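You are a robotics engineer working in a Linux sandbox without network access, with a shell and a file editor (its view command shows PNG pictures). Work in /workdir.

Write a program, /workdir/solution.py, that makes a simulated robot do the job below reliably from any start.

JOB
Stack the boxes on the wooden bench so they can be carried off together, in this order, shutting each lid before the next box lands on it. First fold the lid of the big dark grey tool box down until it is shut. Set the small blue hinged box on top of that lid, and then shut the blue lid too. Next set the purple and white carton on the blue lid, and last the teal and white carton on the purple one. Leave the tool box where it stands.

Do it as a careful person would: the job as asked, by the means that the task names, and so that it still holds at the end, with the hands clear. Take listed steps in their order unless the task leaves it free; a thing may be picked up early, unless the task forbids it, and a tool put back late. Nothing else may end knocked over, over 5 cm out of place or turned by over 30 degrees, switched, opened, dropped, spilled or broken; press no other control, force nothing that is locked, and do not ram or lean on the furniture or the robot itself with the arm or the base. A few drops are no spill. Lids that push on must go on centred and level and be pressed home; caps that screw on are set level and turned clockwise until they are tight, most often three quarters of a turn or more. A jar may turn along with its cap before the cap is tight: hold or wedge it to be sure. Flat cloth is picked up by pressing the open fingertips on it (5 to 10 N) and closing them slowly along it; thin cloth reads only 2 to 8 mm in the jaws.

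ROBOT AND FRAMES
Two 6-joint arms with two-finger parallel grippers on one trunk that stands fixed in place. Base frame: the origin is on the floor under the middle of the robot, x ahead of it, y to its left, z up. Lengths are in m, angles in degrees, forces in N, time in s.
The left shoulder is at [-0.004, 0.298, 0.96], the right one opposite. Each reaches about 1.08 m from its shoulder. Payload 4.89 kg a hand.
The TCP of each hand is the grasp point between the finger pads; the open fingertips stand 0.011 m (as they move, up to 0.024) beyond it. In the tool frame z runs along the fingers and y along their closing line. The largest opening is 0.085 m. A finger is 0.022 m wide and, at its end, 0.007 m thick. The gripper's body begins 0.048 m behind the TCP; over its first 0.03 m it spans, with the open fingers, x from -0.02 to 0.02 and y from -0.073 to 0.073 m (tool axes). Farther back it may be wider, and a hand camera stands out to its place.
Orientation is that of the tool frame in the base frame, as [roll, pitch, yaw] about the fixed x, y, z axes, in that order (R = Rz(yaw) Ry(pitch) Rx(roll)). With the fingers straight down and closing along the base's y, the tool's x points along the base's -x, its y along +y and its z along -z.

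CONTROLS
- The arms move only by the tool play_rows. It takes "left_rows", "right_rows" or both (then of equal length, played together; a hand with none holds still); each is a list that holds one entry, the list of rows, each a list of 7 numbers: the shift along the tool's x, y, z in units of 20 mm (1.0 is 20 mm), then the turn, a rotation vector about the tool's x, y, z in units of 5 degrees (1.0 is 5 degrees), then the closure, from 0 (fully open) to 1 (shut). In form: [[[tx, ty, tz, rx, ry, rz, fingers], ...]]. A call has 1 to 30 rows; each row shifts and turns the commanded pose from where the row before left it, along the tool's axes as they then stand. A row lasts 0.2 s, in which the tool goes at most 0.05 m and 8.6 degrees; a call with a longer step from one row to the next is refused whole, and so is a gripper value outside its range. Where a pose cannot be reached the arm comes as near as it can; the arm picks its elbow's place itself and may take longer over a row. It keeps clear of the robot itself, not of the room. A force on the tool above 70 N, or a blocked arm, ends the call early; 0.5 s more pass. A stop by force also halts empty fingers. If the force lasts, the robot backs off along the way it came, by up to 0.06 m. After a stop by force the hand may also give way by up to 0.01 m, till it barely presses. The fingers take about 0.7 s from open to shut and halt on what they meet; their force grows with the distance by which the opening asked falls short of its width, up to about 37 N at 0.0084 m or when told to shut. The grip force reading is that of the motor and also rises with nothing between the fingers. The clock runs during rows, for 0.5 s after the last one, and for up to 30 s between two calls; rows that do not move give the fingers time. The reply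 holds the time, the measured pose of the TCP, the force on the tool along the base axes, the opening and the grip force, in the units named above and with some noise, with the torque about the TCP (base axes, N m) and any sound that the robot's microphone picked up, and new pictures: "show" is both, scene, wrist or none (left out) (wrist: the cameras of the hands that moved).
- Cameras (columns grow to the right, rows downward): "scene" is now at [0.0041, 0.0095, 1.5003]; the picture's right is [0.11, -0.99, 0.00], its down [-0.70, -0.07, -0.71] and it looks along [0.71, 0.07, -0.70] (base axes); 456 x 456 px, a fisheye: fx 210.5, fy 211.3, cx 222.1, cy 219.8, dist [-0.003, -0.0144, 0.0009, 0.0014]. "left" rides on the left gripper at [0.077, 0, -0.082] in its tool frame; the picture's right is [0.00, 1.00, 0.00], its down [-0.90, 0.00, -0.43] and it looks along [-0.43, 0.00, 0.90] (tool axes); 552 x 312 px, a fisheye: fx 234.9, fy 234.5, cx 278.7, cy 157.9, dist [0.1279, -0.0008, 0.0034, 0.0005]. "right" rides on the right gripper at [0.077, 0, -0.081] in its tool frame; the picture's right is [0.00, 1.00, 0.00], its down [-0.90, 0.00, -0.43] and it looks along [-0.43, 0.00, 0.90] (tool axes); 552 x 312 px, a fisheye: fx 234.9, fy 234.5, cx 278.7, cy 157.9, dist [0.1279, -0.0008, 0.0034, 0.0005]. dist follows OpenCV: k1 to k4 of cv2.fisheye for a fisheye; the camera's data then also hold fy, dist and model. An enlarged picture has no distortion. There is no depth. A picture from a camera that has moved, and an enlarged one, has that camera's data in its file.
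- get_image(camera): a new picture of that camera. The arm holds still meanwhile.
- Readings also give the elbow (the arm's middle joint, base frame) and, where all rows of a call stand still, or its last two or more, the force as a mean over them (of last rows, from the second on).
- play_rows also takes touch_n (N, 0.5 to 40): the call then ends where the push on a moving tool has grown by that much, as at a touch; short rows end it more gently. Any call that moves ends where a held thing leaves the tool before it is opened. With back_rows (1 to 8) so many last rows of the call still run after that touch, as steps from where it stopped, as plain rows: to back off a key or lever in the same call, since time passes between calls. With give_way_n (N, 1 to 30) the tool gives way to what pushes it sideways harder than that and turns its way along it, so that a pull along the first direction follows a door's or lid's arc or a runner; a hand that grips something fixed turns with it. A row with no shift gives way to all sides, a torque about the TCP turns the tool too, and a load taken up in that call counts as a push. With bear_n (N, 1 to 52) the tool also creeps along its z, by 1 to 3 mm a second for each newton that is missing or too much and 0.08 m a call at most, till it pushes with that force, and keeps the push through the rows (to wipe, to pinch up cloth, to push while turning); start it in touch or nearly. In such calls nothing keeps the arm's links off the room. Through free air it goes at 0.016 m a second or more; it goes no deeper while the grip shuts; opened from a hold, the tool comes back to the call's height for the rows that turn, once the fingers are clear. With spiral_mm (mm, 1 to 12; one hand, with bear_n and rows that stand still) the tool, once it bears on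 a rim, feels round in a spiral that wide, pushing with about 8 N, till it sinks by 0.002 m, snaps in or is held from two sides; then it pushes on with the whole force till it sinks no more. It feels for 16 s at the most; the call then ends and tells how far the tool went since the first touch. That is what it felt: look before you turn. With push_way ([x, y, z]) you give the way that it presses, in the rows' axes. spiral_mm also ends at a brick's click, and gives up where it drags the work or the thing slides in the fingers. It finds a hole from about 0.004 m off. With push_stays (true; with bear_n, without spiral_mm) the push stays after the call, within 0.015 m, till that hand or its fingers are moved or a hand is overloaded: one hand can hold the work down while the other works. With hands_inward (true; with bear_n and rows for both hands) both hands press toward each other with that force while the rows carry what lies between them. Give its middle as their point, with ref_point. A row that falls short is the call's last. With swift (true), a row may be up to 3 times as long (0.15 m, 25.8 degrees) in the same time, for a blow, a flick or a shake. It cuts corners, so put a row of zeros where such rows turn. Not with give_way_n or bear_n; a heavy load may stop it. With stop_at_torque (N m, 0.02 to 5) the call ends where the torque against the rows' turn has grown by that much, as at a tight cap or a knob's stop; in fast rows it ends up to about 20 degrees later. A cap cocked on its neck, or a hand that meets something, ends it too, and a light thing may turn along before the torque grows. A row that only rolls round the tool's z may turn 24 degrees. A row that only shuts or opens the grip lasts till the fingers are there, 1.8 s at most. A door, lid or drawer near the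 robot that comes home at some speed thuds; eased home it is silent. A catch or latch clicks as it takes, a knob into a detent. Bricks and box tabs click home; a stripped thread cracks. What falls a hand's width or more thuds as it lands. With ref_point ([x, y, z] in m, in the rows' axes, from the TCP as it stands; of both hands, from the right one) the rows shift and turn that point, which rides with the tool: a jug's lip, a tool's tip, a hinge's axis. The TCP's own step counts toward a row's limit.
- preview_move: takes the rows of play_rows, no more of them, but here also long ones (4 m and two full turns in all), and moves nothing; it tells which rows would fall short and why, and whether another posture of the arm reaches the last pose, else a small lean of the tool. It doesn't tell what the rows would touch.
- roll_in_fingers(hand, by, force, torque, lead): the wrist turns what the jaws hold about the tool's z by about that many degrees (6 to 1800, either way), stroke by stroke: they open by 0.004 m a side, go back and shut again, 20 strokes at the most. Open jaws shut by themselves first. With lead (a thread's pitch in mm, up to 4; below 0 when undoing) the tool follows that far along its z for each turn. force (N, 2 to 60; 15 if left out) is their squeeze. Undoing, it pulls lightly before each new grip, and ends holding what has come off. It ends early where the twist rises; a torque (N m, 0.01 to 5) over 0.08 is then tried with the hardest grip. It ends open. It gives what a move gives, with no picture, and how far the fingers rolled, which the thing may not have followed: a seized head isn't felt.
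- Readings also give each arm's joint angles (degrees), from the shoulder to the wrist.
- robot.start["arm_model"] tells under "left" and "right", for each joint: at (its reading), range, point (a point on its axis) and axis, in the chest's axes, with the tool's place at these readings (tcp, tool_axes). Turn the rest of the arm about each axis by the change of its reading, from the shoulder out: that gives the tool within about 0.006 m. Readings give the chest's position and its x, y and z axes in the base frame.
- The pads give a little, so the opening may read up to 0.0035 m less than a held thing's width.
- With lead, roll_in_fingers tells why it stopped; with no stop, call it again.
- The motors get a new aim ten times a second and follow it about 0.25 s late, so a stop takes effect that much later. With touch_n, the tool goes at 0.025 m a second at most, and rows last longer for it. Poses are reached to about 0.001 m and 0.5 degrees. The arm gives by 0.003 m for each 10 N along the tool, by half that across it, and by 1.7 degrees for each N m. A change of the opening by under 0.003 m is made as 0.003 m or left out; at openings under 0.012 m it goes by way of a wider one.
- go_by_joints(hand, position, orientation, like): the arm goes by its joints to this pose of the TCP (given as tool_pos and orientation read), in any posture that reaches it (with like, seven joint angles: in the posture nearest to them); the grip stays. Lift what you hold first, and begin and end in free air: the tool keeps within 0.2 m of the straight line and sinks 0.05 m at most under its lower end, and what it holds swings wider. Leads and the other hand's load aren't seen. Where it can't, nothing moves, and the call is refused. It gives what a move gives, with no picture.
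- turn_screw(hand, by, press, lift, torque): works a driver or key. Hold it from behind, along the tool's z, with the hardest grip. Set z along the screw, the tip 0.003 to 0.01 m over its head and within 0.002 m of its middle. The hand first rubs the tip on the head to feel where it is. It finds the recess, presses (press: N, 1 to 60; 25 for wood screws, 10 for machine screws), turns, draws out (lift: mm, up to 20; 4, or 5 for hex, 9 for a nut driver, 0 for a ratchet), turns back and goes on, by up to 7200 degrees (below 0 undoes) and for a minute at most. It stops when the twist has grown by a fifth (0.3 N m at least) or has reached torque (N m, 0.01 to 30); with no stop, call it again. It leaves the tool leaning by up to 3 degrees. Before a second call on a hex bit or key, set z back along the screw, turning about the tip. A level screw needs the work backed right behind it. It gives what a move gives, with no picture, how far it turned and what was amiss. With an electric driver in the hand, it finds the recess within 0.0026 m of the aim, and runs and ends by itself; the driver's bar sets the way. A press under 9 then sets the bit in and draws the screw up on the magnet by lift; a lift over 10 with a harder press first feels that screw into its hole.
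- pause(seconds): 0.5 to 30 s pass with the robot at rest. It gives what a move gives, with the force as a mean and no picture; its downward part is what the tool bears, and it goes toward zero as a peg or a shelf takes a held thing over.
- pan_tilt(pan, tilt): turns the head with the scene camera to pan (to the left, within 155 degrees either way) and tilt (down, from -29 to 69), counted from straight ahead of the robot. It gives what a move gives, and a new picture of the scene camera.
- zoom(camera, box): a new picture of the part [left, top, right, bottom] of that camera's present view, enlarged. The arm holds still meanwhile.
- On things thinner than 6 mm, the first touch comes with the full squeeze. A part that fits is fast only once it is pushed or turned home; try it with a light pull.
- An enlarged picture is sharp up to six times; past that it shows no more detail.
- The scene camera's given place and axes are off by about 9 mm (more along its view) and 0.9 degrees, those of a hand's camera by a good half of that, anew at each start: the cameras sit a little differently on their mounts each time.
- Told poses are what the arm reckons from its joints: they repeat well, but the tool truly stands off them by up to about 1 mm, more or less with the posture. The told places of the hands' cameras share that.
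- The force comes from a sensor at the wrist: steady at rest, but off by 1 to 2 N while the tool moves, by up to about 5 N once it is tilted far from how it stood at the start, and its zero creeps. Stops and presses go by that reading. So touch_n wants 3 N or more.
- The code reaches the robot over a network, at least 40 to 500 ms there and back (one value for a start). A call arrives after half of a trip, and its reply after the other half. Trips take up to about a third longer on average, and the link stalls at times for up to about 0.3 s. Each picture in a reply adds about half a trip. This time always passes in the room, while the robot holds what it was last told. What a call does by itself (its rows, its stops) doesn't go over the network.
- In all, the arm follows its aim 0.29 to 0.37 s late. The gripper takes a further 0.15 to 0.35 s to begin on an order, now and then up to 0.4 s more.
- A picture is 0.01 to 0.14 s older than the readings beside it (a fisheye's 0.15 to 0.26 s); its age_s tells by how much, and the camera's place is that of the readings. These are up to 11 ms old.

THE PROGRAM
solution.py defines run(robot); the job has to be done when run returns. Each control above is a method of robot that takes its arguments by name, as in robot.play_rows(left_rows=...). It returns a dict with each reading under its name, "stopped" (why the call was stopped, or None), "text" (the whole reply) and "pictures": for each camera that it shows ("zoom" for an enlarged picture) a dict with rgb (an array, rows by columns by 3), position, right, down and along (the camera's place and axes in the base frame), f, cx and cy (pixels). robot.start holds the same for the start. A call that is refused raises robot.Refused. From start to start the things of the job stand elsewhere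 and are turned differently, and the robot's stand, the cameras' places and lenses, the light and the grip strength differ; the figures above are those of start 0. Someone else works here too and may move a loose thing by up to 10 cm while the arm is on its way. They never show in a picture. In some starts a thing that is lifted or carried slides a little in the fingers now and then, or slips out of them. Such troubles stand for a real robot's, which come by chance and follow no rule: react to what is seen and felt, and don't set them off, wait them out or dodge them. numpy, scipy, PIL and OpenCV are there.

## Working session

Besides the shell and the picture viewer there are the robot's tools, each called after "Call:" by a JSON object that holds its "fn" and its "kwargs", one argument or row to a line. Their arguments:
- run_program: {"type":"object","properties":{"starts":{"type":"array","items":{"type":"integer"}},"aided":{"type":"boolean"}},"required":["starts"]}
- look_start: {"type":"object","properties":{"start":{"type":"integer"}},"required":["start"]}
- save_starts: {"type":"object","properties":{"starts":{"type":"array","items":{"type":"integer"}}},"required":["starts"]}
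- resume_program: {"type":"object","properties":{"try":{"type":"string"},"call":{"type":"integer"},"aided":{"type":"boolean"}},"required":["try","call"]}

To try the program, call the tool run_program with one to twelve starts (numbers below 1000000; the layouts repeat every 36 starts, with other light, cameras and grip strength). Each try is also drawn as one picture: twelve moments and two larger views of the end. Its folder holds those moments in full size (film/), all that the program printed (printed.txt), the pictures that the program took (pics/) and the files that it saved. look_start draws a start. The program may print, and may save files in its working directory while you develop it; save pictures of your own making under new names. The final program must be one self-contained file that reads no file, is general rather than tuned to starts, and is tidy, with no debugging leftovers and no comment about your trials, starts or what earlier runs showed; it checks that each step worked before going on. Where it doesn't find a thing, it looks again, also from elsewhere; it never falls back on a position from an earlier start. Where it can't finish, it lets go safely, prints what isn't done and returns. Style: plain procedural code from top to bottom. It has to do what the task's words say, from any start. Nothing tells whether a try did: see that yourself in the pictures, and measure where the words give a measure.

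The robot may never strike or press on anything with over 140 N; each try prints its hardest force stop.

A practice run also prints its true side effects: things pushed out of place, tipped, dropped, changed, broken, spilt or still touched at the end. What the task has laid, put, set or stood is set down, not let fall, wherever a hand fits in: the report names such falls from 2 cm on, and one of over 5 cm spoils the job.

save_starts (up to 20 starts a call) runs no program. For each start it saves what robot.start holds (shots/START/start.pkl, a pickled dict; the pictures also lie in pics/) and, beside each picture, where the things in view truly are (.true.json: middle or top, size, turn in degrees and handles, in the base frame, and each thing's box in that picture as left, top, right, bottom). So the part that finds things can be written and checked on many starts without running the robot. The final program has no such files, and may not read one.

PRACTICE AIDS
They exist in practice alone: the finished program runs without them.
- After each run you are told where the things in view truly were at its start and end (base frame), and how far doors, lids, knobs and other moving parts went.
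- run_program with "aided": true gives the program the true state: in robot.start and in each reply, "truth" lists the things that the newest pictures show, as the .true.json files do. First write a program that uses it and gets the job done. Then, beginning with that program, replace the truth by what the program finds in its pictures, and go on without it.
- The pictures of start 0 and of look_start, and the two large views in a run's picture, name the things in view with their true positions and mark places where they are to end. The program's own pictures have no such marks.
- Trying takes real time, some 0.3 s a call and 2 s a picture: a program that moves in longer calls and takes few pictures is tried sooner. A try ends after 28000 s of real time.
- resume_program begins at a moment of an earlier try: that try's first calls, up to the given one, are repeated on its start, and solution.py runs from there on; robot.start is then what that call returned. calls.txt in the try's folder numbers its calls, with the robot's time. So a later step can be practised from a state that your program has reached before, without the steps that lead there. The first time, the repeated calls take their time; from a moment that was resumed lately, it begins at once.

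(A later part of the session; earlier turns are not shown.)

View /tmp/m0.png

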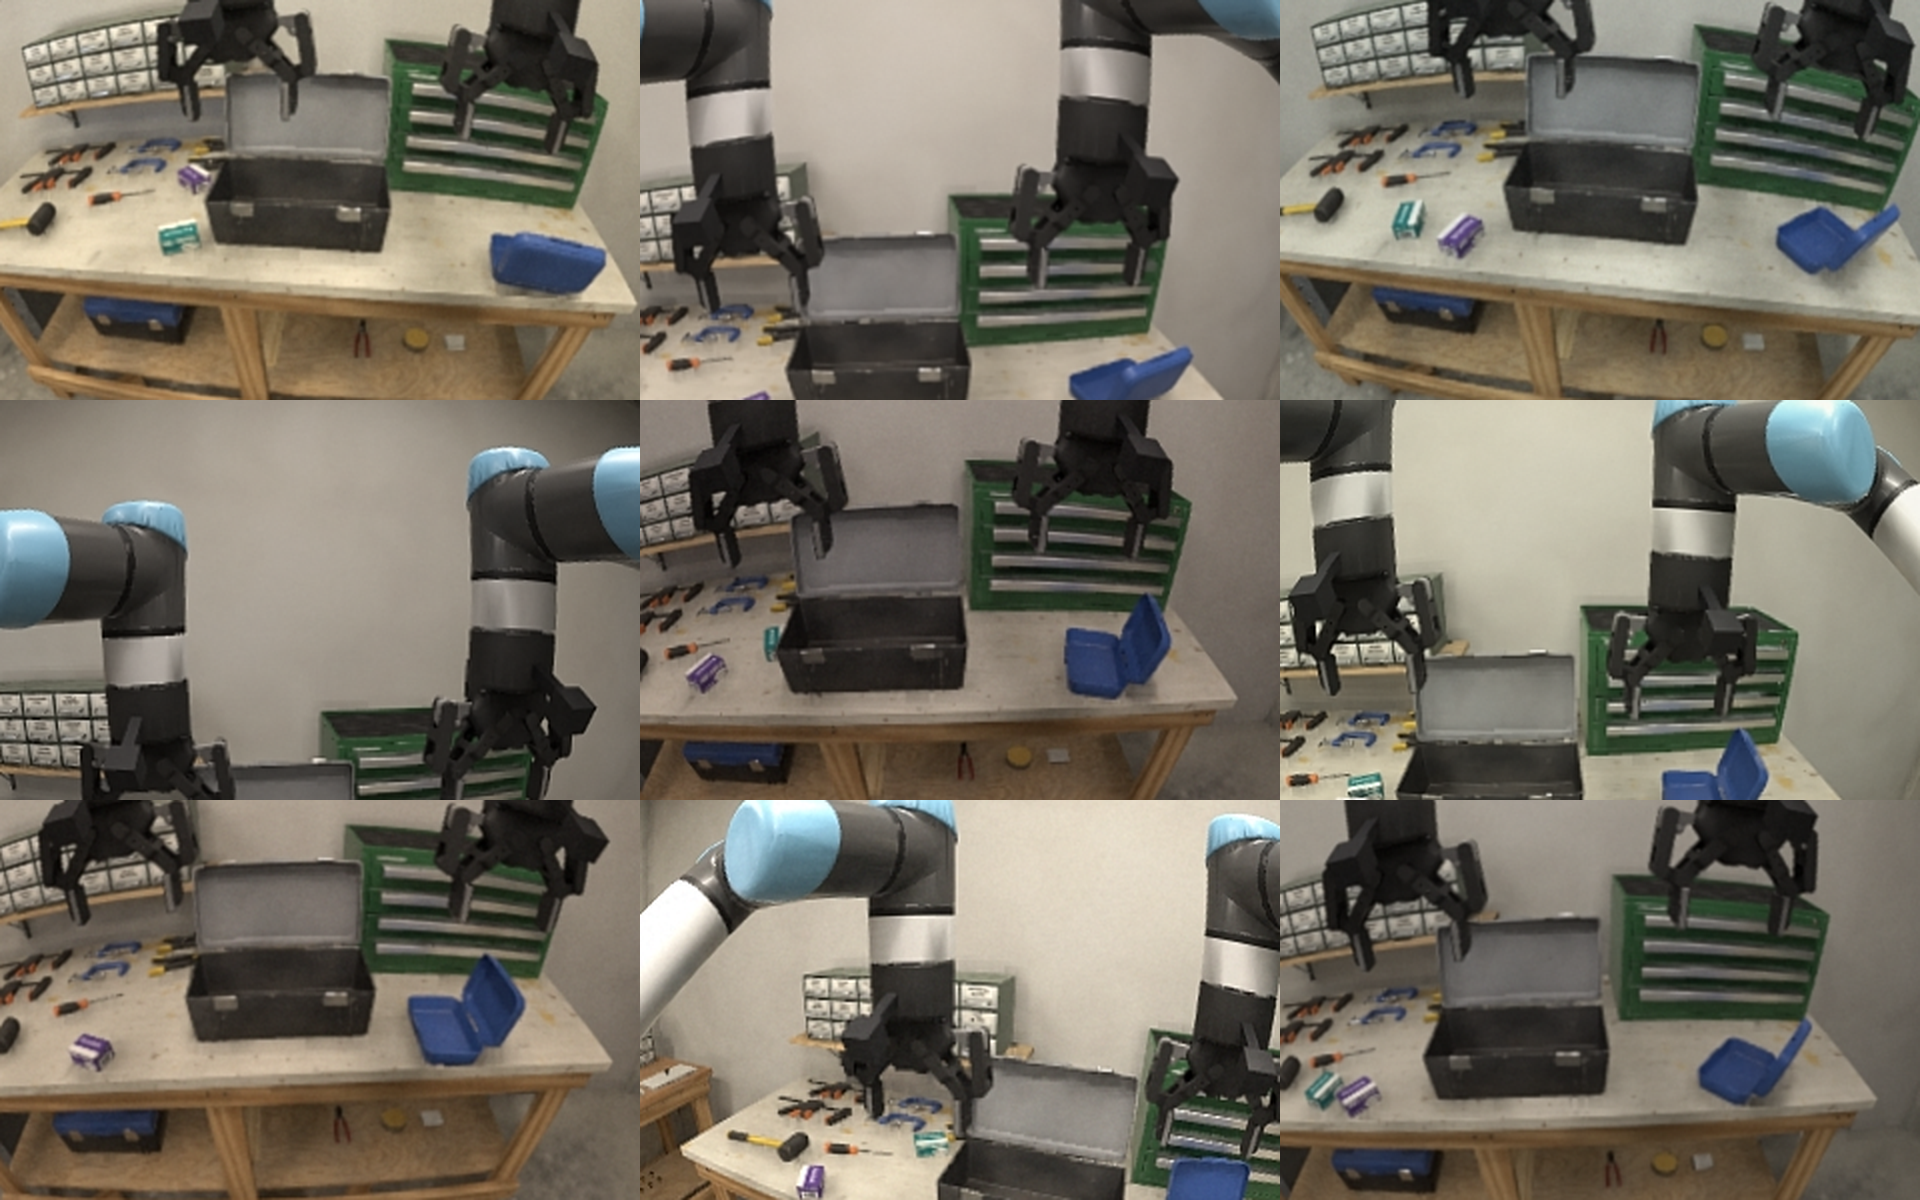

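View /tmp/m1.png

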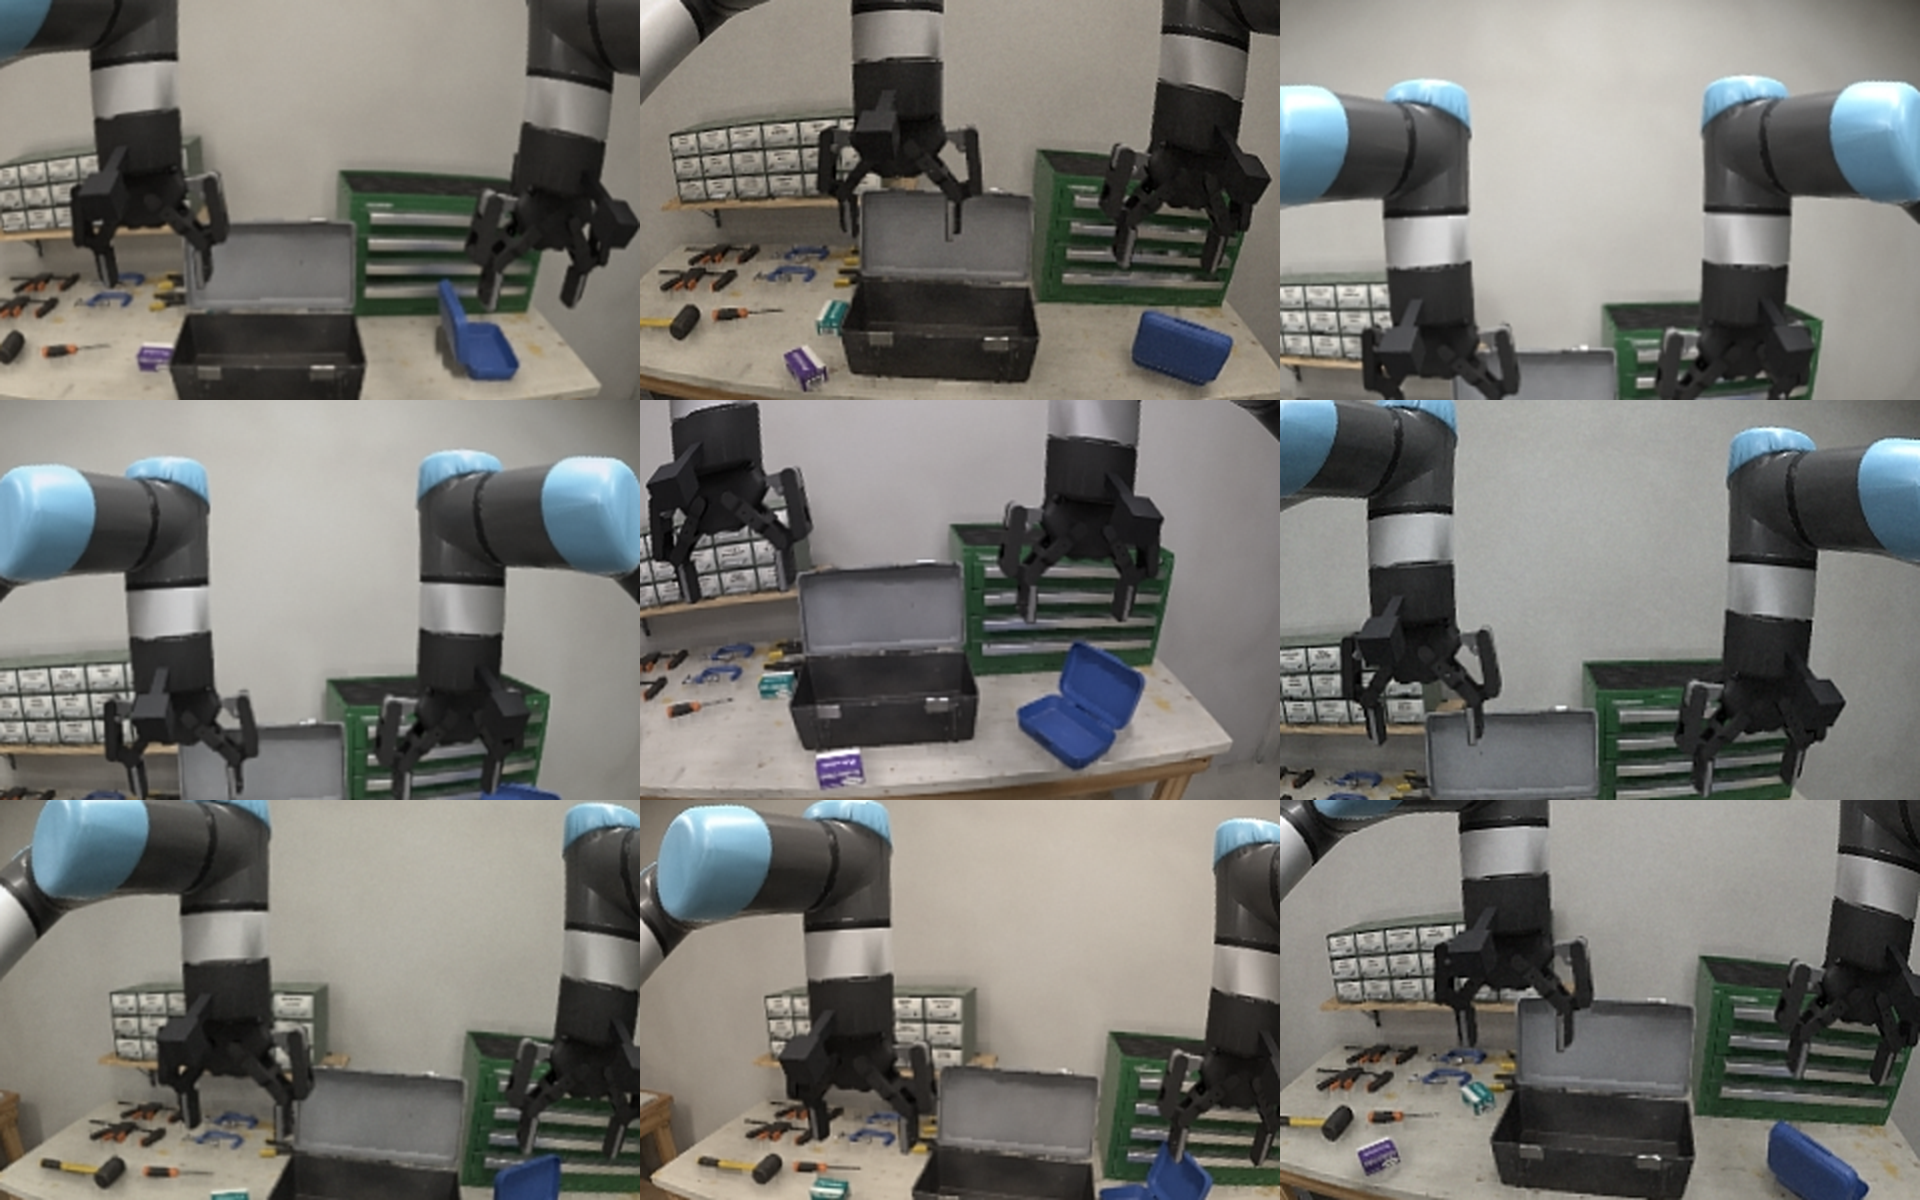

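```bash
mkdir -p /workdir/dev && cd /workdir && cat > dev/base.py <<'EOF'
import numpy as np, cv2, pickle, os
from scipy.spatial.transform import Rotation as Rot

def pose_of(r, hand):
    return np.array(r[hand+'_tool_pos']), Rot.from_euler('xyz', r[hand+'_orientation'], degrees=True).as_matrix()

def closure(w):
    return float(np.clip(1 - w/0.085, 0, 1))

def rows_through(p, R, way, grip, step=0.04, turn=7.5):
    rows=[]
    for w in way:
        p1,R1=w[0],w[1]
        g=w[2] if len(w)>2 else grip
        rv=Rot.from_matrix(R.T@R1).as_rotvec()
        n=max(1,int(np.ceil(max(np.linalg.norm(p1-p)/step, np.degrees(np.linalg.norm(rv))/turn))))
        dp=(p1-p)/n
        dR=Rot.from_rotvec(rv/n).as_matrix()
        for i in range(n):
            rows.append([*map(float,(R.T@dp)/0.02), *map(float,np.degrees(rv/n)/5), g])
            R=R@dR
        p,R=p1,R1
    return rows

def frame(z, y):
    z=np.array(z,float); z/=np.linalg.norm(z)
    y=np.array(y,float); y-=z*(y@z); y/=np.linalg.norm(y)
    return np.column_stack([np.cross(y,z),y,z])

def Ry(d): return Rot.from_euler('y',d,degrees=True).as_matrix()
def Rz(d): return Rot.from_euler('z',d,degrees=True).as_matrix()
DOWN=frame([0,0,-1],[0,1,0])

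class S: pass
def go(robot, hand, way, grip, step=0.04, turn=7.5, **kw):
    p,R=pose_of(S.last,hand)
    rows=rows_through(p,R,way,grip,step,turn)
    for i in range(0,len(rows),30):
        S.last=robot.play_rows(**{hand+'_rows':[rows[i:i+30]]},**kw)
        if S.last['stopped']: break
    r=S.last
    print(hand,'t',r['time'],r[hand+'_tool_pos'],'aim',np.round(way[-1][0],4),r[hand+'_orientation'],'F',r[hand+'_ft_force'],'T',r[hand+'_ft_torque'],'w',r[hand+'_grip_width'],r[hand+'_grasp_force'],r[hand+'_joint angles'],r['stopped'])
    extra=[l for l in r['text'].split('\n') if not l.startswith(('time','left_','right_','chest','head'))]
    if extra: print('   TEXT',extra)
    return r

def project(cam, P):
    P=np.atleast_2d(P)-cam['position']
    x,y,z=P@cam['right'],P@cam['down'],P@cam['along']
    fy=cam.get('fy',cam['f'])
    if cam.get('model')=='fisheye':
        r=np.hypot(x,y)+1e-12; th=np.arctan2(r,z); k=cam['dist']
        td=th*(1+k[0]*th**2+k[1]*th**4+k[2]*th**6+k[3]*th**8)
        return np.column_stack([cam['cx']+cam['f']*td*x/r, cam['cy']+fy*td*y/r])
    return np.column_stack([cam['cx']+cam['f']*x/z, cam['cy']+fy*y/z])
def truth(r):
    return {t['name']:t for t in (r['truth']['things'] if isinstance(r['truth'],dict) else r['truth'])}
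EOF
cat > dev/e1.py <<'EOF'
def run(robot):
    S.last=robot.start
    print(os.getcwd(), robot.start.keys())
    print(robot.start['truth'])
    go(robot,'left',[(np.array([0.62,0.42,1.25]),Ry(-20)@DOWN)],0,show='wrist')
    go(robot,'right',[(np.array([0.62,-0.42,1.25]),Ry(-20)@DOWN)],0,show='wrist')
    go(robot,'right',[(np.array([0.45,-0.62,1.3]),DOWN)],0)
    go(robot,'left',[(np.array([0.45,0.62,1.3]),DOWN)],0)
    r=robot.pan_tilt(pan=0,tilt=35); print(r['text'], r.keys())
    cam=r['pictures']['scene']
    for c,h in [([0.88,0.1,1.05],65),([0.68,-0.44,0.97],38),([0.713,0.374,0.92],20),([0.975,0.422,0.92],20),([1.0,0.0,1.0],150)]:
        u,v=project(cam,np.array(c))[0]
        z=robot.zoom(camera='scene',box=[int(u-h),int(v-h),int(u+h),int(v+h)])
        print(z['text'], {k:(v if k!='rgb' else v.shape) for k,v in z['pictures']['zoom'].items()}, z.keys())
    r=go(robot,'left',[(np.array([0.78,0.42,1.2]),Ry(-20)@DOWN)],0,show='wrist')
    z=robot.zoom(camera='left',box=[176,20,376,220])
    print(z['text'], {k:(v if k!='rgb' else v.shape) for k,v in z['pictures']['zoom'].items()})
    r=go(robot,'right',[(np.array([0.8,-0.42,1.22]),Ry(0)@DOWN)],0,show='wrist')
    z=robot.zoom(camera='right',box=[150,0,400,200])
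    print(z['text'], {k:(v if k!='rgb' else v.shape) for k,v in z['pictures']['zoom'].items()})
    print(robot.preview_move(right_rows=[[[-15,0,0,0,0,0,0]]]))
EOF
cat dev/base.py dev/e1.py > solution.py
```

```text
(no output)
```

Call:
{"fn": "run_program", "kwargs": {
  "starts": [0],
  "aided": true
}}

```text
start 0: the program ran to its end; ended at 25 s after 15 calls; force stops 0; side effects: none; picture: runs/003_start0/film.png
truly, at the start (base frame, m): second tool box lid middle [0.99, 0.1, 1.117], turned to 105.0 degrees (shut 0.0, open 105.0); lunch box middle [0.695, -0.445, 0.921], turned 81.0 degrees; lunch box lid middle [0.584, -0.428, 1.01], turned to 105.0 degrees (shut 0.0, open 105.0); staple carton middle [0.975, 0.422, 0.922], turned 49.0 degrees; anchor carton middle [0.713, 0.374, 0.922], turned 113.0 degrees
truly, at the end (base frame, m): second tool box lid middle [0.99, 0.1, 1.117], turned to 105.0 degrees (shut 0.0, open 105.0); lunch box middle [0.695, -0.445, 0.921], turned 81.0 degrees; lunch box lid middle [0.584, -0.428, 1.01], turned to 105.0 degrees (shut 0.0, open 105.0); staple carton middle [0.975, 0.422, 0.922], turned 49.0 degrees; anchor carton middle [0.713, 0.374, 0.922], turned 113.0 degrees; top fitting chest drawer middle [1.066, -0.4, 1.18], slid to 0.0 (shut 0.0, open 0.215); second fitting chest drawer middle [1.066, -0.4, 1.111], slid to 0.0 (shut 0.0, open 0.215); third fitting chest drawer middle [1.066, -0.4, 1.041], slid to 0.0 (shut 0.0, open 0.215); bottom fitting chest drawer middle [1.062, -0.4, 0.959], slid to 0.0 (shut 0.0, open 0.215); cross screwdriver middle [0.905, 0.63, 0.915], turned -70.0 degrees; tool box middle [0.815, 0.1, 0.961], turned -90.0 degrees; cord cleat drawer middle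 [1.198, 0.392, 1.172], slid to 0.0 (shut 0.0, open 0.16); key blank drawer middle [1.198, 0.392, 1.247], slid to -0.0 (shut 0.0, open 0.16); stair button drawer middle [1.198, 0.507, 1.172], slid to 0.0 (shut 0.0, open 0.16); closet rod socket drawer middle [1.198, 0.507, 1.247], slid to -0.0 (shut 0.0, open 0.16); spring clamp middle [1.102, 0.412, 0.912], turned -82.0 degrees
truly, parts that move: second tool box lid turns from 0 (shut) to 105 (open) degrees: 105 at the start, 105 to 105 on the way, 105 at the end; lunch box lid turns from 0 (shut) to 105 (open) degrees: 105 at the start, 105 to 105 on the way, 105 at the end; cord cleat drawer slides from 0 (shut) to 160 (open) mm: 0 at the start, 0 to 0 on the way, 0 at the end; key blank drawer slides from 0 (shut) to 160 (open) mm: -0 at the start, -0 to -0 on the way, -0 at the end; stair button drawer slides from 0 (shut) to 160 (open) mm: 0 at the start, 0 to 0 on the way, 0 at the end; closet rod socket drawer slides from 0 (shut) to 160 (open) mm: -0 at the start, -0 to -0 on the way, -0 at the end; mending plate drawer slides from 0 (shut) to 160 (open) mm: -0 at the start, -0 to -0 on the way, -0 at the end; hinge pin drawer slides from 0 (shut) to 160 (open) mm: 0 at the start, 0 to 0 on the way, 0 at the end
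lid', 'centre': [0.584, -0.428, 1.01], 'handles': [[0.583, -0.428, 1.081]], 'moves': 'turns', 'axis': [-0.15, -0.99, 0.0], 'pivot': [0.625, -0.434, 0.944], 'now': 105.0, 'shut_open': [0.0, 105.0]}, {'name': 'staple carton', 'centre': [0.975, 0.422, 0.922], 'size': [0.09, 0.06, 0.045], 'yaw': 49.0, 'tilt': 0, 'foot_top_z': [0.9, 0.945]}, {'name': 'anchor carton', 'centre': [0.713, 0.374, 0.922], 'size': [0.09, 0.06, 0.045], 'yaw': 113.0, 'tilt': 0, 'foot_top_z': [0.9, 0.945]}, {'name': 'top fitting chest drawer', 'centre': [1.066, -0.4, 1.18], 'handles': [[0.958, -0.4, 1.202]], 'moves': 'slides', 'axis': [-1.0, 0.0, 0.0], 'now': 0.0, 'shut_open': [0.0, 0.215]}, {'name': 'second fitting chest drawer', 'centre': [1.066, -0.4, 1.111], 'handles': [[0.958, -0.4, 1.132]], 'moves': 'slides', 'axis': [-1.0, 0.0, 0.0], 'now': 0.0, 'shut_open': [0.0, 0.215]}, {'name': 'third fitting chest drawer', 'centre': [1.066, -0.4, 1.041], 'handles': [[0.958, -0.4, 1.062]], 'moves': 'slides', 'axis': [-1.0, 0.0, 0.0], 'now': 0.0, 'shut_open': [0.0, 0.215]}, {'name': 'bottom fitting chest drawer', 'centre': [1.062, -0.4, 0.959], 'handles': [[0.958, -0.4, 0.993]], 'moves': 'slides', 'axis': [-1.0, 0.0, 0.0], 'now': 0.0, 'shut_open': [0.0, 0.215]}, {'name': 'cross screwdriver', 'centre': [0.905, 0.63, 0.915], 'size': [0.204, 0.034, 0.031], 'yaw': -70.0, 'tilt': 0, 'foot_top_z': [0.9, 0.931], 'handles': [[0.886, 0.683, 0.915]]}, {'name': 'tool box', 'centre': [0.815, 0.1, 0.961], 'size': [0.4, 0.208, 0.123], 'yaw': -90.0, 'tilt': 0, 'foot_top_z': [0.9, 1.023]}, {'name': 'cord cleat drawer', 'centre': [1.198, 0.392, 1.172], 'handles': [[1.078, 0.393, 1.17]], 'moves': 'slides', 'axis': [-1.0, 0.0, 0.0], 'now': 0.0, 'shut_open': [0.0, 0.16]}, {'name': 'key blank drawer', 'centre': [1.198, 0.392, 1.247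], 'handles': [[1.078, 0.393, 1.246]], 'moves': 'slides', 'axis': [-1.0, 0.0, 0.0], 'now': -0.0, 'shut_open': [0.0, 0.16]}, {'name': 'stair button drawer', 'centre': [1.198, 0.507, 1.172], 'handles': [[1.078, 0.508, 1.17]], 'moves': 'slides', 'axis': [-1.0, 0.0, 0.0], 'now': 0.0, 'shut_open': [0.0, 0.16]}, {'name': 'closet rod socket drawer', 'centre': [1.198, 0.507, 1.247], 'handles': [[1.078, 0.508, 1.246]], 'moves': 'slides', 'axis': [-1.0, 0.0, 0.0], 'now': -0.0, 'shut_open': [0.0, 0.16]}, {'name': 'spring clamp', 'centre': [1.102, 0.412, 0.912], 'size': [0.152, 0.043, 0.023], 'yaw': -82.0, 'tilt': 2, 'foot_top_z': [0.899, 0.926], 'handles': [[1.075, 0.445, 0.911]]}], 'pictures': {}}
```

```bash
cd /workdir && ls runs/003_start0 runs/003_start0/pics; cut -c1-420 runs/003_start0/printed.txt | grep -v '^left_\|^right_\|^chest' | head -50; cat runs/003_start0/calls.txt | cut -c1-200; cat runs/003_start0/pics/*zoom.json | head -c 800
```

```text
runs/003_start0:
calls.txt
film
film.png
pics
printed.txt
solution.py

runs/003_start0/pics:
000_left.json
000_left.png
000_right.json
000_right.png
000_scene.json
000_scene.png
001_left.json
001_left.png
002_right.json
002_right.png
007_scene.json
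007_scene.png
008_zoom.json
008_zoom.png
009_zoom.json
009_zoom.png
010_zoom.json
010_zoom.png
011_zoom.json
011_zoom.png
012_zoom.json
012_zoom.png
013_left.json
013_left.png
015_zoom.json
015_zoom.png
016_right.json
016_right.png
017_zoom.json
017_zoom.png
/workdir/runs/003_start0 dict_keys(['stopped', 'text', 'time', 'left_tool_pos', 'left_orientation', 'left_ft_force', 'left_ft_torque', 'left_grip_width', 'left_grasp_force', 'left_joint angles', 'left_elbow', 'right_tool_pos', 'right_orientation', 'right_ft_force', 'right_ft_torque', 'right_grip_width', 'right_grasp_force', 'right_joint angles', 'right_elbow', 'chest position', 'chest axes', 'head pan, tilt', 'truth'
[{'name': 'second tool box lid', 'centre': [0.99, 0.1, 1.117], 'handles': [[0.982, 0.1, 1.229]], 'moves': 'turns', 'axis': [0.0, 1.0, 0.0], 'pivot': [0.921, 0.1, 1.024], 'now': 105.0, 'shut_open': [0.0, 105.0]}, {'name': 'lunch box', 'centre': [0.695, -0.445, 0.921], 'size': [0.21, 0.138, 0.043], 'yaw': 81.0, 'tilt': 0, 'foot_top_z': [0.9, 0.943]}, {'name': 'lunch box lid', 'centre': [0.584, -0.428, 1.01], 'handles':
left t 3.1 [0.6199, 0.4197, 1.2506] aim [0.62 0.42 1.25] [-179.9, 20.2, 179.9] F [0.3, 0.0, -0.3] T [0.02, 0.02, -0.02] w 0.085 0.1 [-16.4, -3.3, 0.0, 84.4, 100.5, 84.3, -15.5] None
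   TEXT ["left joints allow a turn about the tool's z of: [160.0, -190.0]"]
right t 6.3 [0.6204, -0.42, 1.2499] aim [ 0.62 -0.42  1.25] [179.9, 19.9, -179.9] F [1.1, 0.4, -2.1] T [-0.1, 0.1, 0.01] w 0.085 0.2 [-16.4, -3.1, 0.0, 84.2, 100.3, 84.4, -15.5] None
   TEXT ["right joints allow a turn about the tool's z of: [190.0, -160.0]"]
right t 8.9 [0.4493, -0.619, 1.3002] aim [ 0.45 -0.62  1.3 ] [-179.8, 0.5, 180.0] F [0.7, 0.7, 0.1] T [-0.09, 0.13, 0.0] w 0.085 0.0 [-45.1, -6.0, 0.0, 72.1, 66.6, 89.8, -45.0] None
   TEXT ["right joints allow a turn about the tool's z of: [220.0, -130.0]"]
left t 11.3 [0.4501, 0.6194, 1.3003] aim [0.45 0.62 1.3 ] [-179.7, 0.2, 179.9] F [0.3, -0.2, 0.7] T [0.01, 0.05, 0.0] w 0.085 0.0 [-45.1, -5.6, 0.0, 71.6, 66.0, 89.7, -45.2] None
   TEXT ["left joints allow a turn about the tool's z of: [130.0, -220.0]"]
time: 12.8
head pan, tilt: [0.0, 35.0] dict_keys(['stopped', 'text', 'time', 'left_tool_pos', 'left_orientation', 'left_ft_force', 'left_ft_torque', 'left_grip_width', 'left_grasp_force', 'left_joint angles', 'left_elbow', 'right_tool_pos', 'right_orientation', 'right_ft_force', 'right_ft_torque', 'right_grip_width', 'right_grasp_force', 'right_joint angles', 'right_elbow', 'chest position', 'chest axes', 'head pan, tilt', 'tru
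3.13 times; it has an f, cx and cy of its own {'position': array([0.0126, 0.    , 1.5166]), 'right': array([-5.e-04, -1.e+00,  0.e+00]), 'down': array([-5.729e-01,  3.000e-04, -8.196e-01]), 'along': array([ 8.196e-01, -4.000e-04, -5.729e-01]), 'f': 658.5, 'cx': 310.5, 'cy': 319.8, 'age_s': 0.184, 'rgb': (456, 456, 3)} dict_keys(['stopped', 'text', '3.13 times; it has an f, cx and cy of its own', 'truth', 'pictures'])
4.45 times; it has an f, cx and cy of its own {'position': array([0.0126, 0.    , 1.5166]), 'right': array([-5.e-04, -1.e+00,  0.e+00]), 'down': array([-5.729e-01,  3.000e-04, -8.196e-01]), 'along': array([ 8.196e-01, -4.000e-04, -5.729e-01]), 'f': 936.5, 'cx': -279.5, 'cy': 150.4, 'age_s': 0.181, 'rgb': (456, 456, 3)} dict_keys(['stopped', 'text', '4.45 times; it has an f, cx and cy of its own', 'truth', 'pictures']
8.08 times; it has an f, cx and cy of its own {'position': array([0.0126, 0.    , 1.5166]), 'right': array([-5.e-04, -1.e+00,  0.e+00]), 'down': array([-5.729e-01,  3.000e-04, -8.196e-01]), 'along': array([ 8.196e-01, -4.000e-04, -5.729e-01]), 'f': 1701.1, 'cx': 941.3, 'cy': 66.4, 'age_s': 0.167, 'rgb': (456, 456, 3)} dict_keys(['stopped', 'text', '8.08 times; it has an f, cx and cy of its own', 'truth', 'pictures'])
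8.08 times; it has an f, cx and cy of its own {'position': array([0.0126, 0.    , 1.5166]), 'right': array([-5.e-04, -1.e+00,  0.e+00]), 'down': array([-5.729e-01,  3.000e-04, -8.196e-01]), 'along': array([ 8.196e-01, -4.000e-04, -5.729e-01]), 'f': 1701.1, 'cx': 881.8, 'cy': 331.4, 'age_s': 0.187, 'rgb': (456, 456, 3)} dict_keys(['stopped', 'text', '8.08 times; it has an f, cx and cy of its own', 'truth', 'pictures']
0.50 times; it has an f, cx and cy of its own {'position': array([0.0126, 0.    , 1.5166]), 'right': array([-5.e-04, -1.e+00,  0.e+00]), 'down': array([-5.729e-01,  3.000e-04, -8.196e-01]), 'along': array([ 8.196e-01, -4.000e-04, -5.729e-01]), 'f': 106.3, 'cx': 227.8, 'cy': 227.8, 'age_s': 0.184, 'rgb': (456, 456, 3)} dict_keys(['stopped', 'text', '0.50 times; it has an f, cx and cy of its own', 'truth', 'pictures'])
left t 19.5 [0.7801, 0.4226, 1.1978] aim [0.78 0.42 1.2 ] [179.5, 19.4, -179.9] F [-0.1, -0.3, 0.2] T [0.05, -0.02, -0.01] w 0.085 0.0 [-12.1, 19.3, 0.0, 66.0, 104.4, 86.6, -11.4] None
   TEXT ["left joints allow a turn about the tool's z of: [160.0, -180.0]"]
2.45 times; it has an f, cx and cy of its own {'position': array([0.6806, 0.4219, 1.2493]), 'right': array([-0.0037,  0.9999,  0.0095]), 'down': array([ 0.7089, -0.0041,  0.7053]), 'along': array([ 0.7053,  0.0094, -0.7088]), 'f': 576.1, 'cx': 284.0, 'cy': 386.2, 'age_s': 0.198, 'rgb': (552, 552, 3)}
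right t 23.4 [0.8005, -0.4203, 1.2206] aim [ 0.8  -0.42  1.22] [-179.9, -0.1, 179.9] F [0.1, -0.8, -0.1] T [0.11, 0.02, 0.01] w 0.085 0.1 [-10.4, 42.0, 0.0, 19.6, 61.5, 90.1, -10.4] None
   TEXT ["right joints allow a turn about the tool's z of: [180.0, -160.0]"]
1.86 times; it has an f, cx and cy of its own {'position': array([ 0.7228, -0.4208,  1.3026]), 'right': array([2.6e-03, 1.0e+00, 1.0e-04]), 'down': array([ 0.9034, -0.0023,  0.4288]), 'along': array([ 0.4288, -0.001 , -0.9034]), 'f': 437.6, 'cx': 285.2, 'cy': 408.9, 'age_s': 0.18, 'rgb': (552, 552, 3)}
{'stopped': None, 'text': 'right hand would fall short: row 1 (row 1: joint 3 at its end (1 is at the shoulder); short by 0.282 m and 0.0 degrees; no clear posture reaches the last pose from here)', 'right hand would fall short': 'row 1 (row 1: joint 3 at its end (1 is at the shoulder); short by 0.282 m and 0.0 degrees; no clear posture reaches the last pose from here)', 'truth': [{'name': 'second tool box lid', 'cen
1 3.1 s play_rows
2 6.3 s play_rows
3 8.9 s play_rows
4 11.3 s play_rows
5 12.8 s pan_tilt
6 13.3 s zoom
7 13.8 s zoom
8 14.3 s zoom
9 14.8 s zoom
10 15.4 s zoom
11 19.5 s play_rows
12 20.0 s zoom
13 23.4 s play_rows
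14 23.9 s zoom
15 24.5 s preview_move
{"position": [0.0126, 0.0, 1.5166], "right": [-0.0005, -1.0, 0.0], "down": [-0.5729, 0.0003, -0.8196], "along": [0.8196, -0.0004, -0.5729], "f": 658.5, "cx": 310.5, "cy": 319.8, "age_s": 0.184}{"position": [0.0126, 0.0, 1.5166], "right": [-0.0005, -1.0, 0.0], "down": [-0.5729, 0.0003, -0.8196], "along": [0.8196, -0.0004, -0.5729], "f": 936.5, "cx": -279.5, "cy": 150.4, "age_s": 0.181}{"position": [0.0126, 0.0, 1.5166], "right": [-0.0005, -1.0, 0.0], "down": [-0.5729, 0.0003, -0.8196], "along": [0.8196, -0.0004, -0.5729], "f": 1701.1, "cx": 941.3, "cy": 66.4, "age_s": 0.167}{"position": [0.0126, 0.0, 1.5166], "right": [-0.0005, -1.0, 0.0], "down": [-0.5729, 0.0003, -0.8196], "along": [0.8196, -0.0004, -0.5729], "f": 1701.1, "cx": 881.8, "cy": 331.4, "age_s": 0.187}{"position": [0.0126, 0.0,
```

```bash
cd /workdir && cat > dev/mont.py <<'EOF'
import sys
from PIL import Image, ImageDraw
def mont(files, out, cols=3, size=None):
    ims=[Image.open(f).convert('RGB') if isinstance(f,str) else f for f in files]
    if size: ims=[im.resize((size,int(im.height*size/im.width)),Image.LANCZOS) for im in ims]
    w=max(i.width for i in ims); h=max(i.height for i in ims)
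    rows=(len(ims)+cols-1)//cols
    M=Image.new('RGB',(w*cols,h*rows))
    for k,im in enumerate(ims):
        M.paste(im,((k%cols)*w,(k//cols)*h))
        if isinstance(files[k],str): ImageDraw.Draw(M).text(((k%cols)*w+3,(k//cols)*h+3),'/'.join(files[k].split('/')[-3::2]),fill=(255,255,0))
    M.save(out)
if __name__=='__main__':
    mont(sys.argv[4:],sys.argv[1],int(sys.argv[2]),int(sys.argv[3]) or None)
EOF
P=runs/003_start0/pics; python3 dev/mont.py /tmp/a.png 3 552 $P/008_zoom.png $P/009_zoom.png $P/010_zoom.png $P/011_zoom.png $P/015_zoom.png $P/017_zoom.png;  python3 dev/mont.py /tmp/b.png 2 0 $P/001_left.png $P/002_right.png $P/013_left.png $P/016_right.png
```

```text
(no output)
```

View /tmp/a.png

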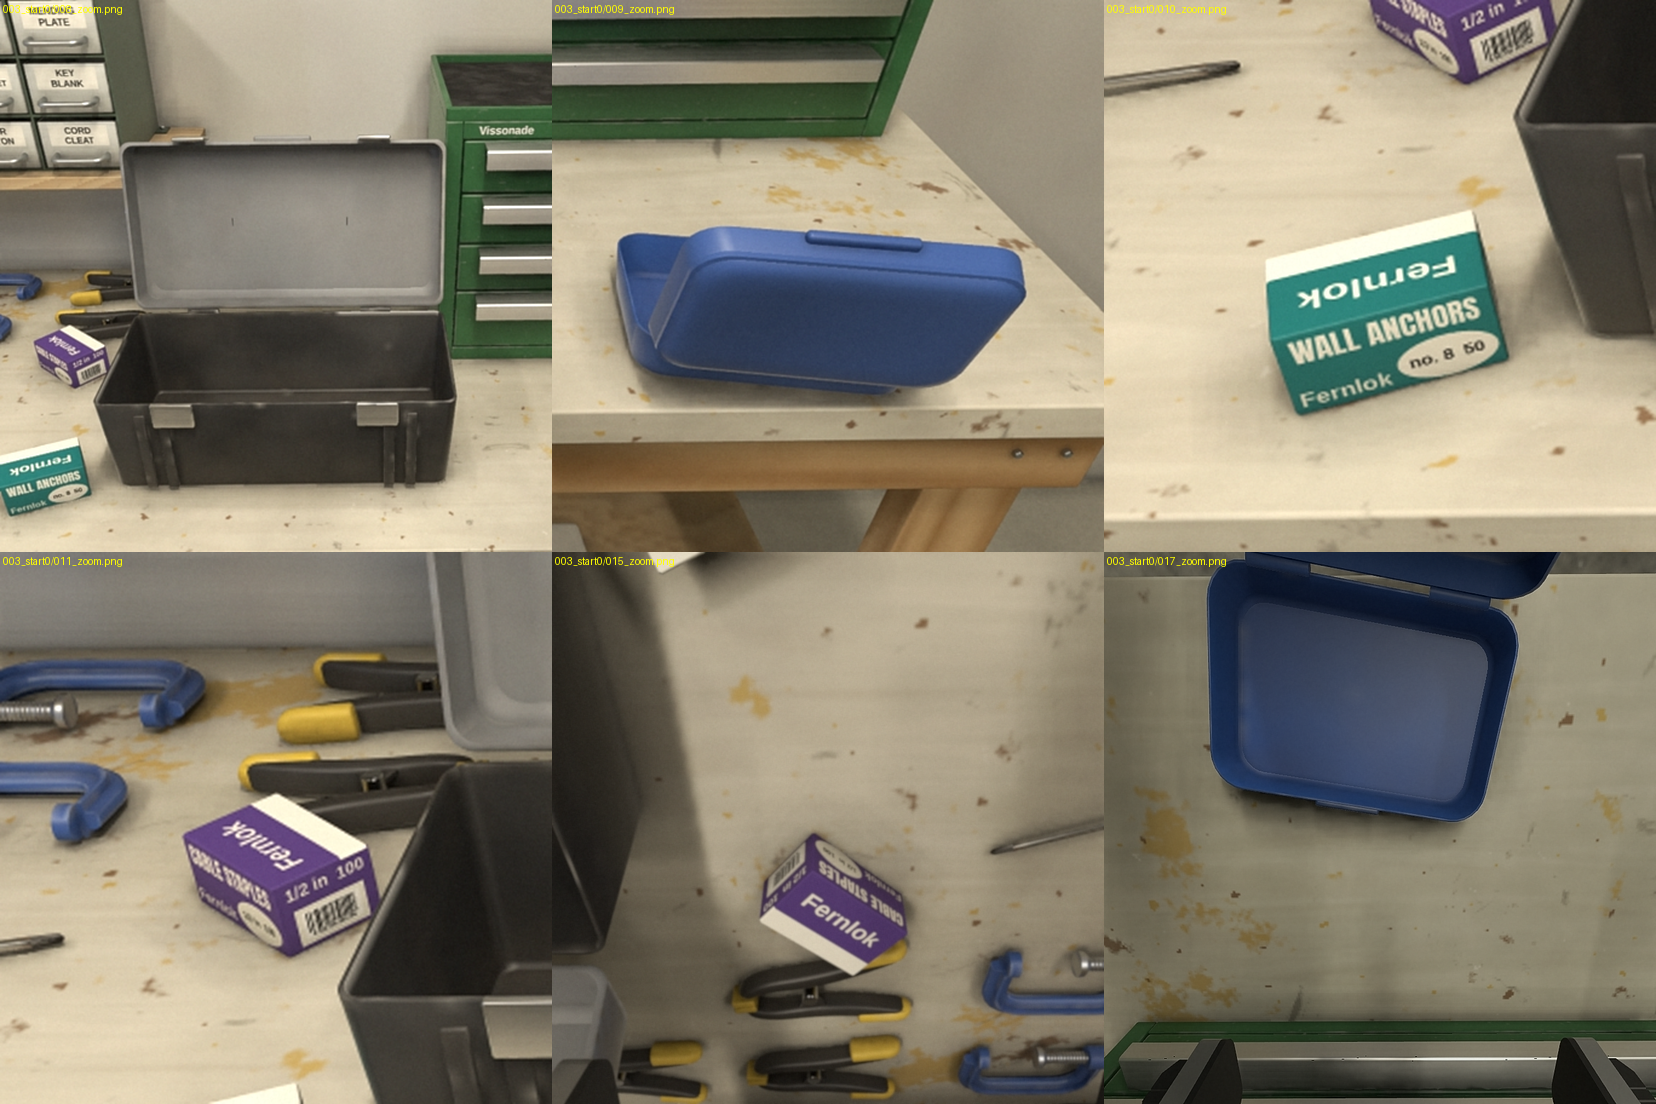

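View /tmp/b.png

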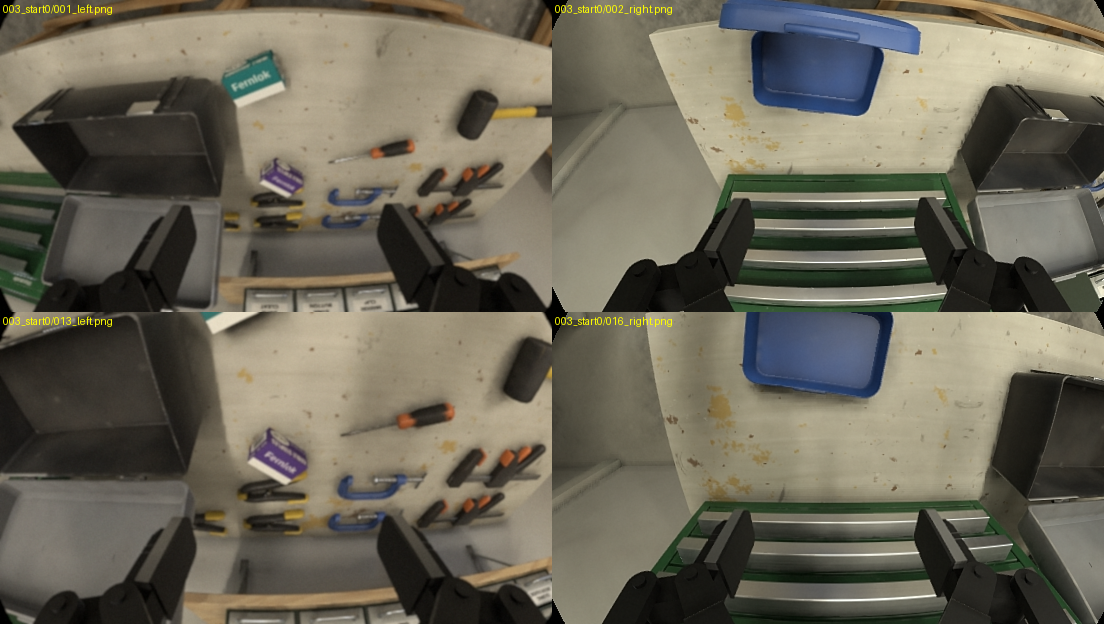

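```bash
cd /workdir && cat > dev/kin.py <<'EOF'
class Arm:
    def __init__(s, start, hand):
        m=start['arm_model'][hand]; k=[0,1,3,4,5,6]
        c=np.array(start['chest position'])
        s.q0=np.radians(np.array(m['at'])[k]); s.lim=np.radians(np.array(m['range'])[k])
        s.pt=np.array(m['point'])[k]+c; s.ax=np.array(m['axis'])[k]; s.ax/=np.linalg.norm(s.ax,axis=1)[:,None]
        s.tcp=np.array(m['tcp'])+c; s.R=Rot.from_matrix(np.array(m['tool_axes']).T).as_matrix()
    def fk(s,q):
        R=np.eye(3); t=np.zeros(3); P=[];A=[]
        for i in range(6):
            P.append(R@s.pt[i]+t); A.append(R@s.ax[i])
            Ri=cv2.Rodrigues(s.ax[i]*(q[i]-s.q0[i]))[0]
            t=t+R@(s.pt[i]-Ri@s.pt[i]); R=R@Ri
        return R@s.tcp+t,R@s.R,np.array(P),np.array(A)
    def ik(s,p,R,q):
        q=np.array(q,float)
        for it in range(60):
            p1,R1,P,A=s.fk(q)
            e=np.r_[p-p1,0.3*cv2.Rodrigues(R@R1.T)[0].ravel()]
            if np.linalg.norm(e)<2e-4: return q
            J=np.vstack([np.cross(A,p1-P).T,0.3*A.T])
            d=J.T@np.linalg.solve(J@J.T+1e-4*np.eye(6),e)
            q=np.clip(q+d*min(1,0.3/np.abs(d).max()),s.lim[:,0],s.lim[:,1])
        return None
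def joints(r,hand): return np.radians(np.array(r[hand+'_joint angles'])[[0,1,3,4,5,6]])
EOF
cat > /tmp/t.py <<'EOF'
exec(open('/workdir/dev/base.py').read()); exec(open('/workdir/dev/kin.py').read())
st=pickle.load(open('/workdir/shots/0/start.pkl','rb'))
L=Arm(st,'left'); np.set_printoptions(precision=3,suppress=True)
q=L.ik(np.array([0.78,0.42,1.2]),Ry(-20)@DOWN,L.q0); print(np.degrees(q))
print(np.degrees(L.ik(np.array([0.45,0.62,1.3]),DOWN,L.q0)))
for x,y,z in [(1.0,0.2,1.22),(1.02,0.2,1.2),(1.05,0.2,1.2),(0.99,0.183,0.92),(0.998,0.3,0.92),(0.975,0.42,0.92),(0.835,0.05,1.2),(0.835,0.0,1.25),(0.835,0.0,1.3),(0.78,-0.03,1.25)]:
    out=[]
    for t in range(0,80,10):
        q=L.ik(np.array([x,y,z]),Ry(-t)@DOWN@Rz(90),np.radians([0,20,60,90,90,90]))
        out.append('%d:%s'%(t,'-' if q is None else '%.0f'%np.degrees(q[2])))
    print(x,y,z,out)
EOF
python3 /tmp/t.py
```

```text
[-12.128  18.931  66.385 104.906  85.875 -11.414]
[-44.945  -5.575  71.64   66.068  89.996 -44.945]
1.0 0.2 1.22 ['0:-', '10:-', '20:-', '30:-', '40:-', '50:31', '60:43', '70:50']
1.02 0.2 1.2 ['0:-', '10:-', '20:-', '30:-', '40:-', '50:26', '60:39', '70:45']
1.05 0.2 1.2 ['0:-', '10:-', '20:-', '30:-', '40:-', '50:-', '60:25', '70:34']
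0.99 0.183 0.92 ['0:-', '10:-', '20:29', '30:45', '40:55', '50:60', '60:63', '70:63']
0.998 0.3 0.92 ['0:-', '10:7', '20:37', '30:51', '40:60', '50:66', '60:68', '70:69']
0.975 0.42 0.92 ['0:-', '10:32', '20:49', '30:61', '40:69', '50:74', '60:77', '70:77']
0.835 0.05 1.2 ['0:-', '10:-', '20:19', '30:41', '40:54', '50:64', '60:70', '70:74']
0.835 0.0 1.25 ['0:-', '10:-', '20:-', '30:9', '40:36', '50:49', '60:58', '70:63']
0.835 0.0 1.3 ['0:-', '10:-', '20:-', '30:-', '40:20', '50:39', '60:50', '70:57']
0.78 -0.03 1.25 ['0:-', '10:-', '20:-', '30:29', '40:45', '50:56', '60:64', '70:69']
```

```bash
cd /workdir && cat > dev/e2.py <<'EOF'
def lidinfo(r):
    T=truth(r)
    print('    ',{k:(v.get('now'),v['centre'],v.get('yaw'),v.get('tilt')) for k,v in T.items() if 'box' in k})
def zoom_on(robot,camname,c,h):
    cam=robot.get_image(camera=camname)['pictures'][camname]
    u,v=project(cam,np.array(c))[0]
    H,W=cam['rgb'].shape[:2]
    return robot.zoom(camera=camname,box=[int(max(0,u-h)),int(max(0,v-h)),int(min(W,u+h)),int(min(H,v+h))])
def run(robot):
    S.last=robot.start
    robot.pan_tilt(pan=0,tilt=35)
    z=np.array([0.35,0.9,-0.1]); Rr=frame(z,np.cross(z,[0,0,1]))
    go(robot,'right',[(np.array([0.6,-0.35,1.35]),Ry(-20)@DOWN)],0)
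    go(robot,'right',[(np.array([0.82,-0.27,1.2]),Rr)],0)
    zoom_on(robot,'right',[0.95,-0.1,1.12],100)
    zoom_on(robot,'right',[0.75,-0.1,1.0],70)
    piv=np.array([0.921,0.2,1.024])
    def P(a,u,n):
        a=np.radians(a); return piv+u*np.array([-np.cos(a),0,np.sin(a)])+n*np.array([np.sin(a),0,np.cos(a)])
    R=Ry(-55)@DOWN@Rz(180)
    go(robot,'left',[(np.array([0.6,0.3,1.38]),Ry(-30)@DOWN@Rz(0))],1)
    R=Ry(-55)@DOWN
    go(robot,'left',[(np.array([0.85,0.2,1.33]),R),(np.array([1.0,0.2,1.28]),R)],1)
    zoom_on(robot,'right',[0.95,0.1,1.2],80)
    zoom_on(robot,'left',[1.0,0.2,1.2],100)
    lidinfo(S.last)
EOF
cat dev/base.py dev/kin.py dev/e2.py > solution.py
```

```text
(no output)
```

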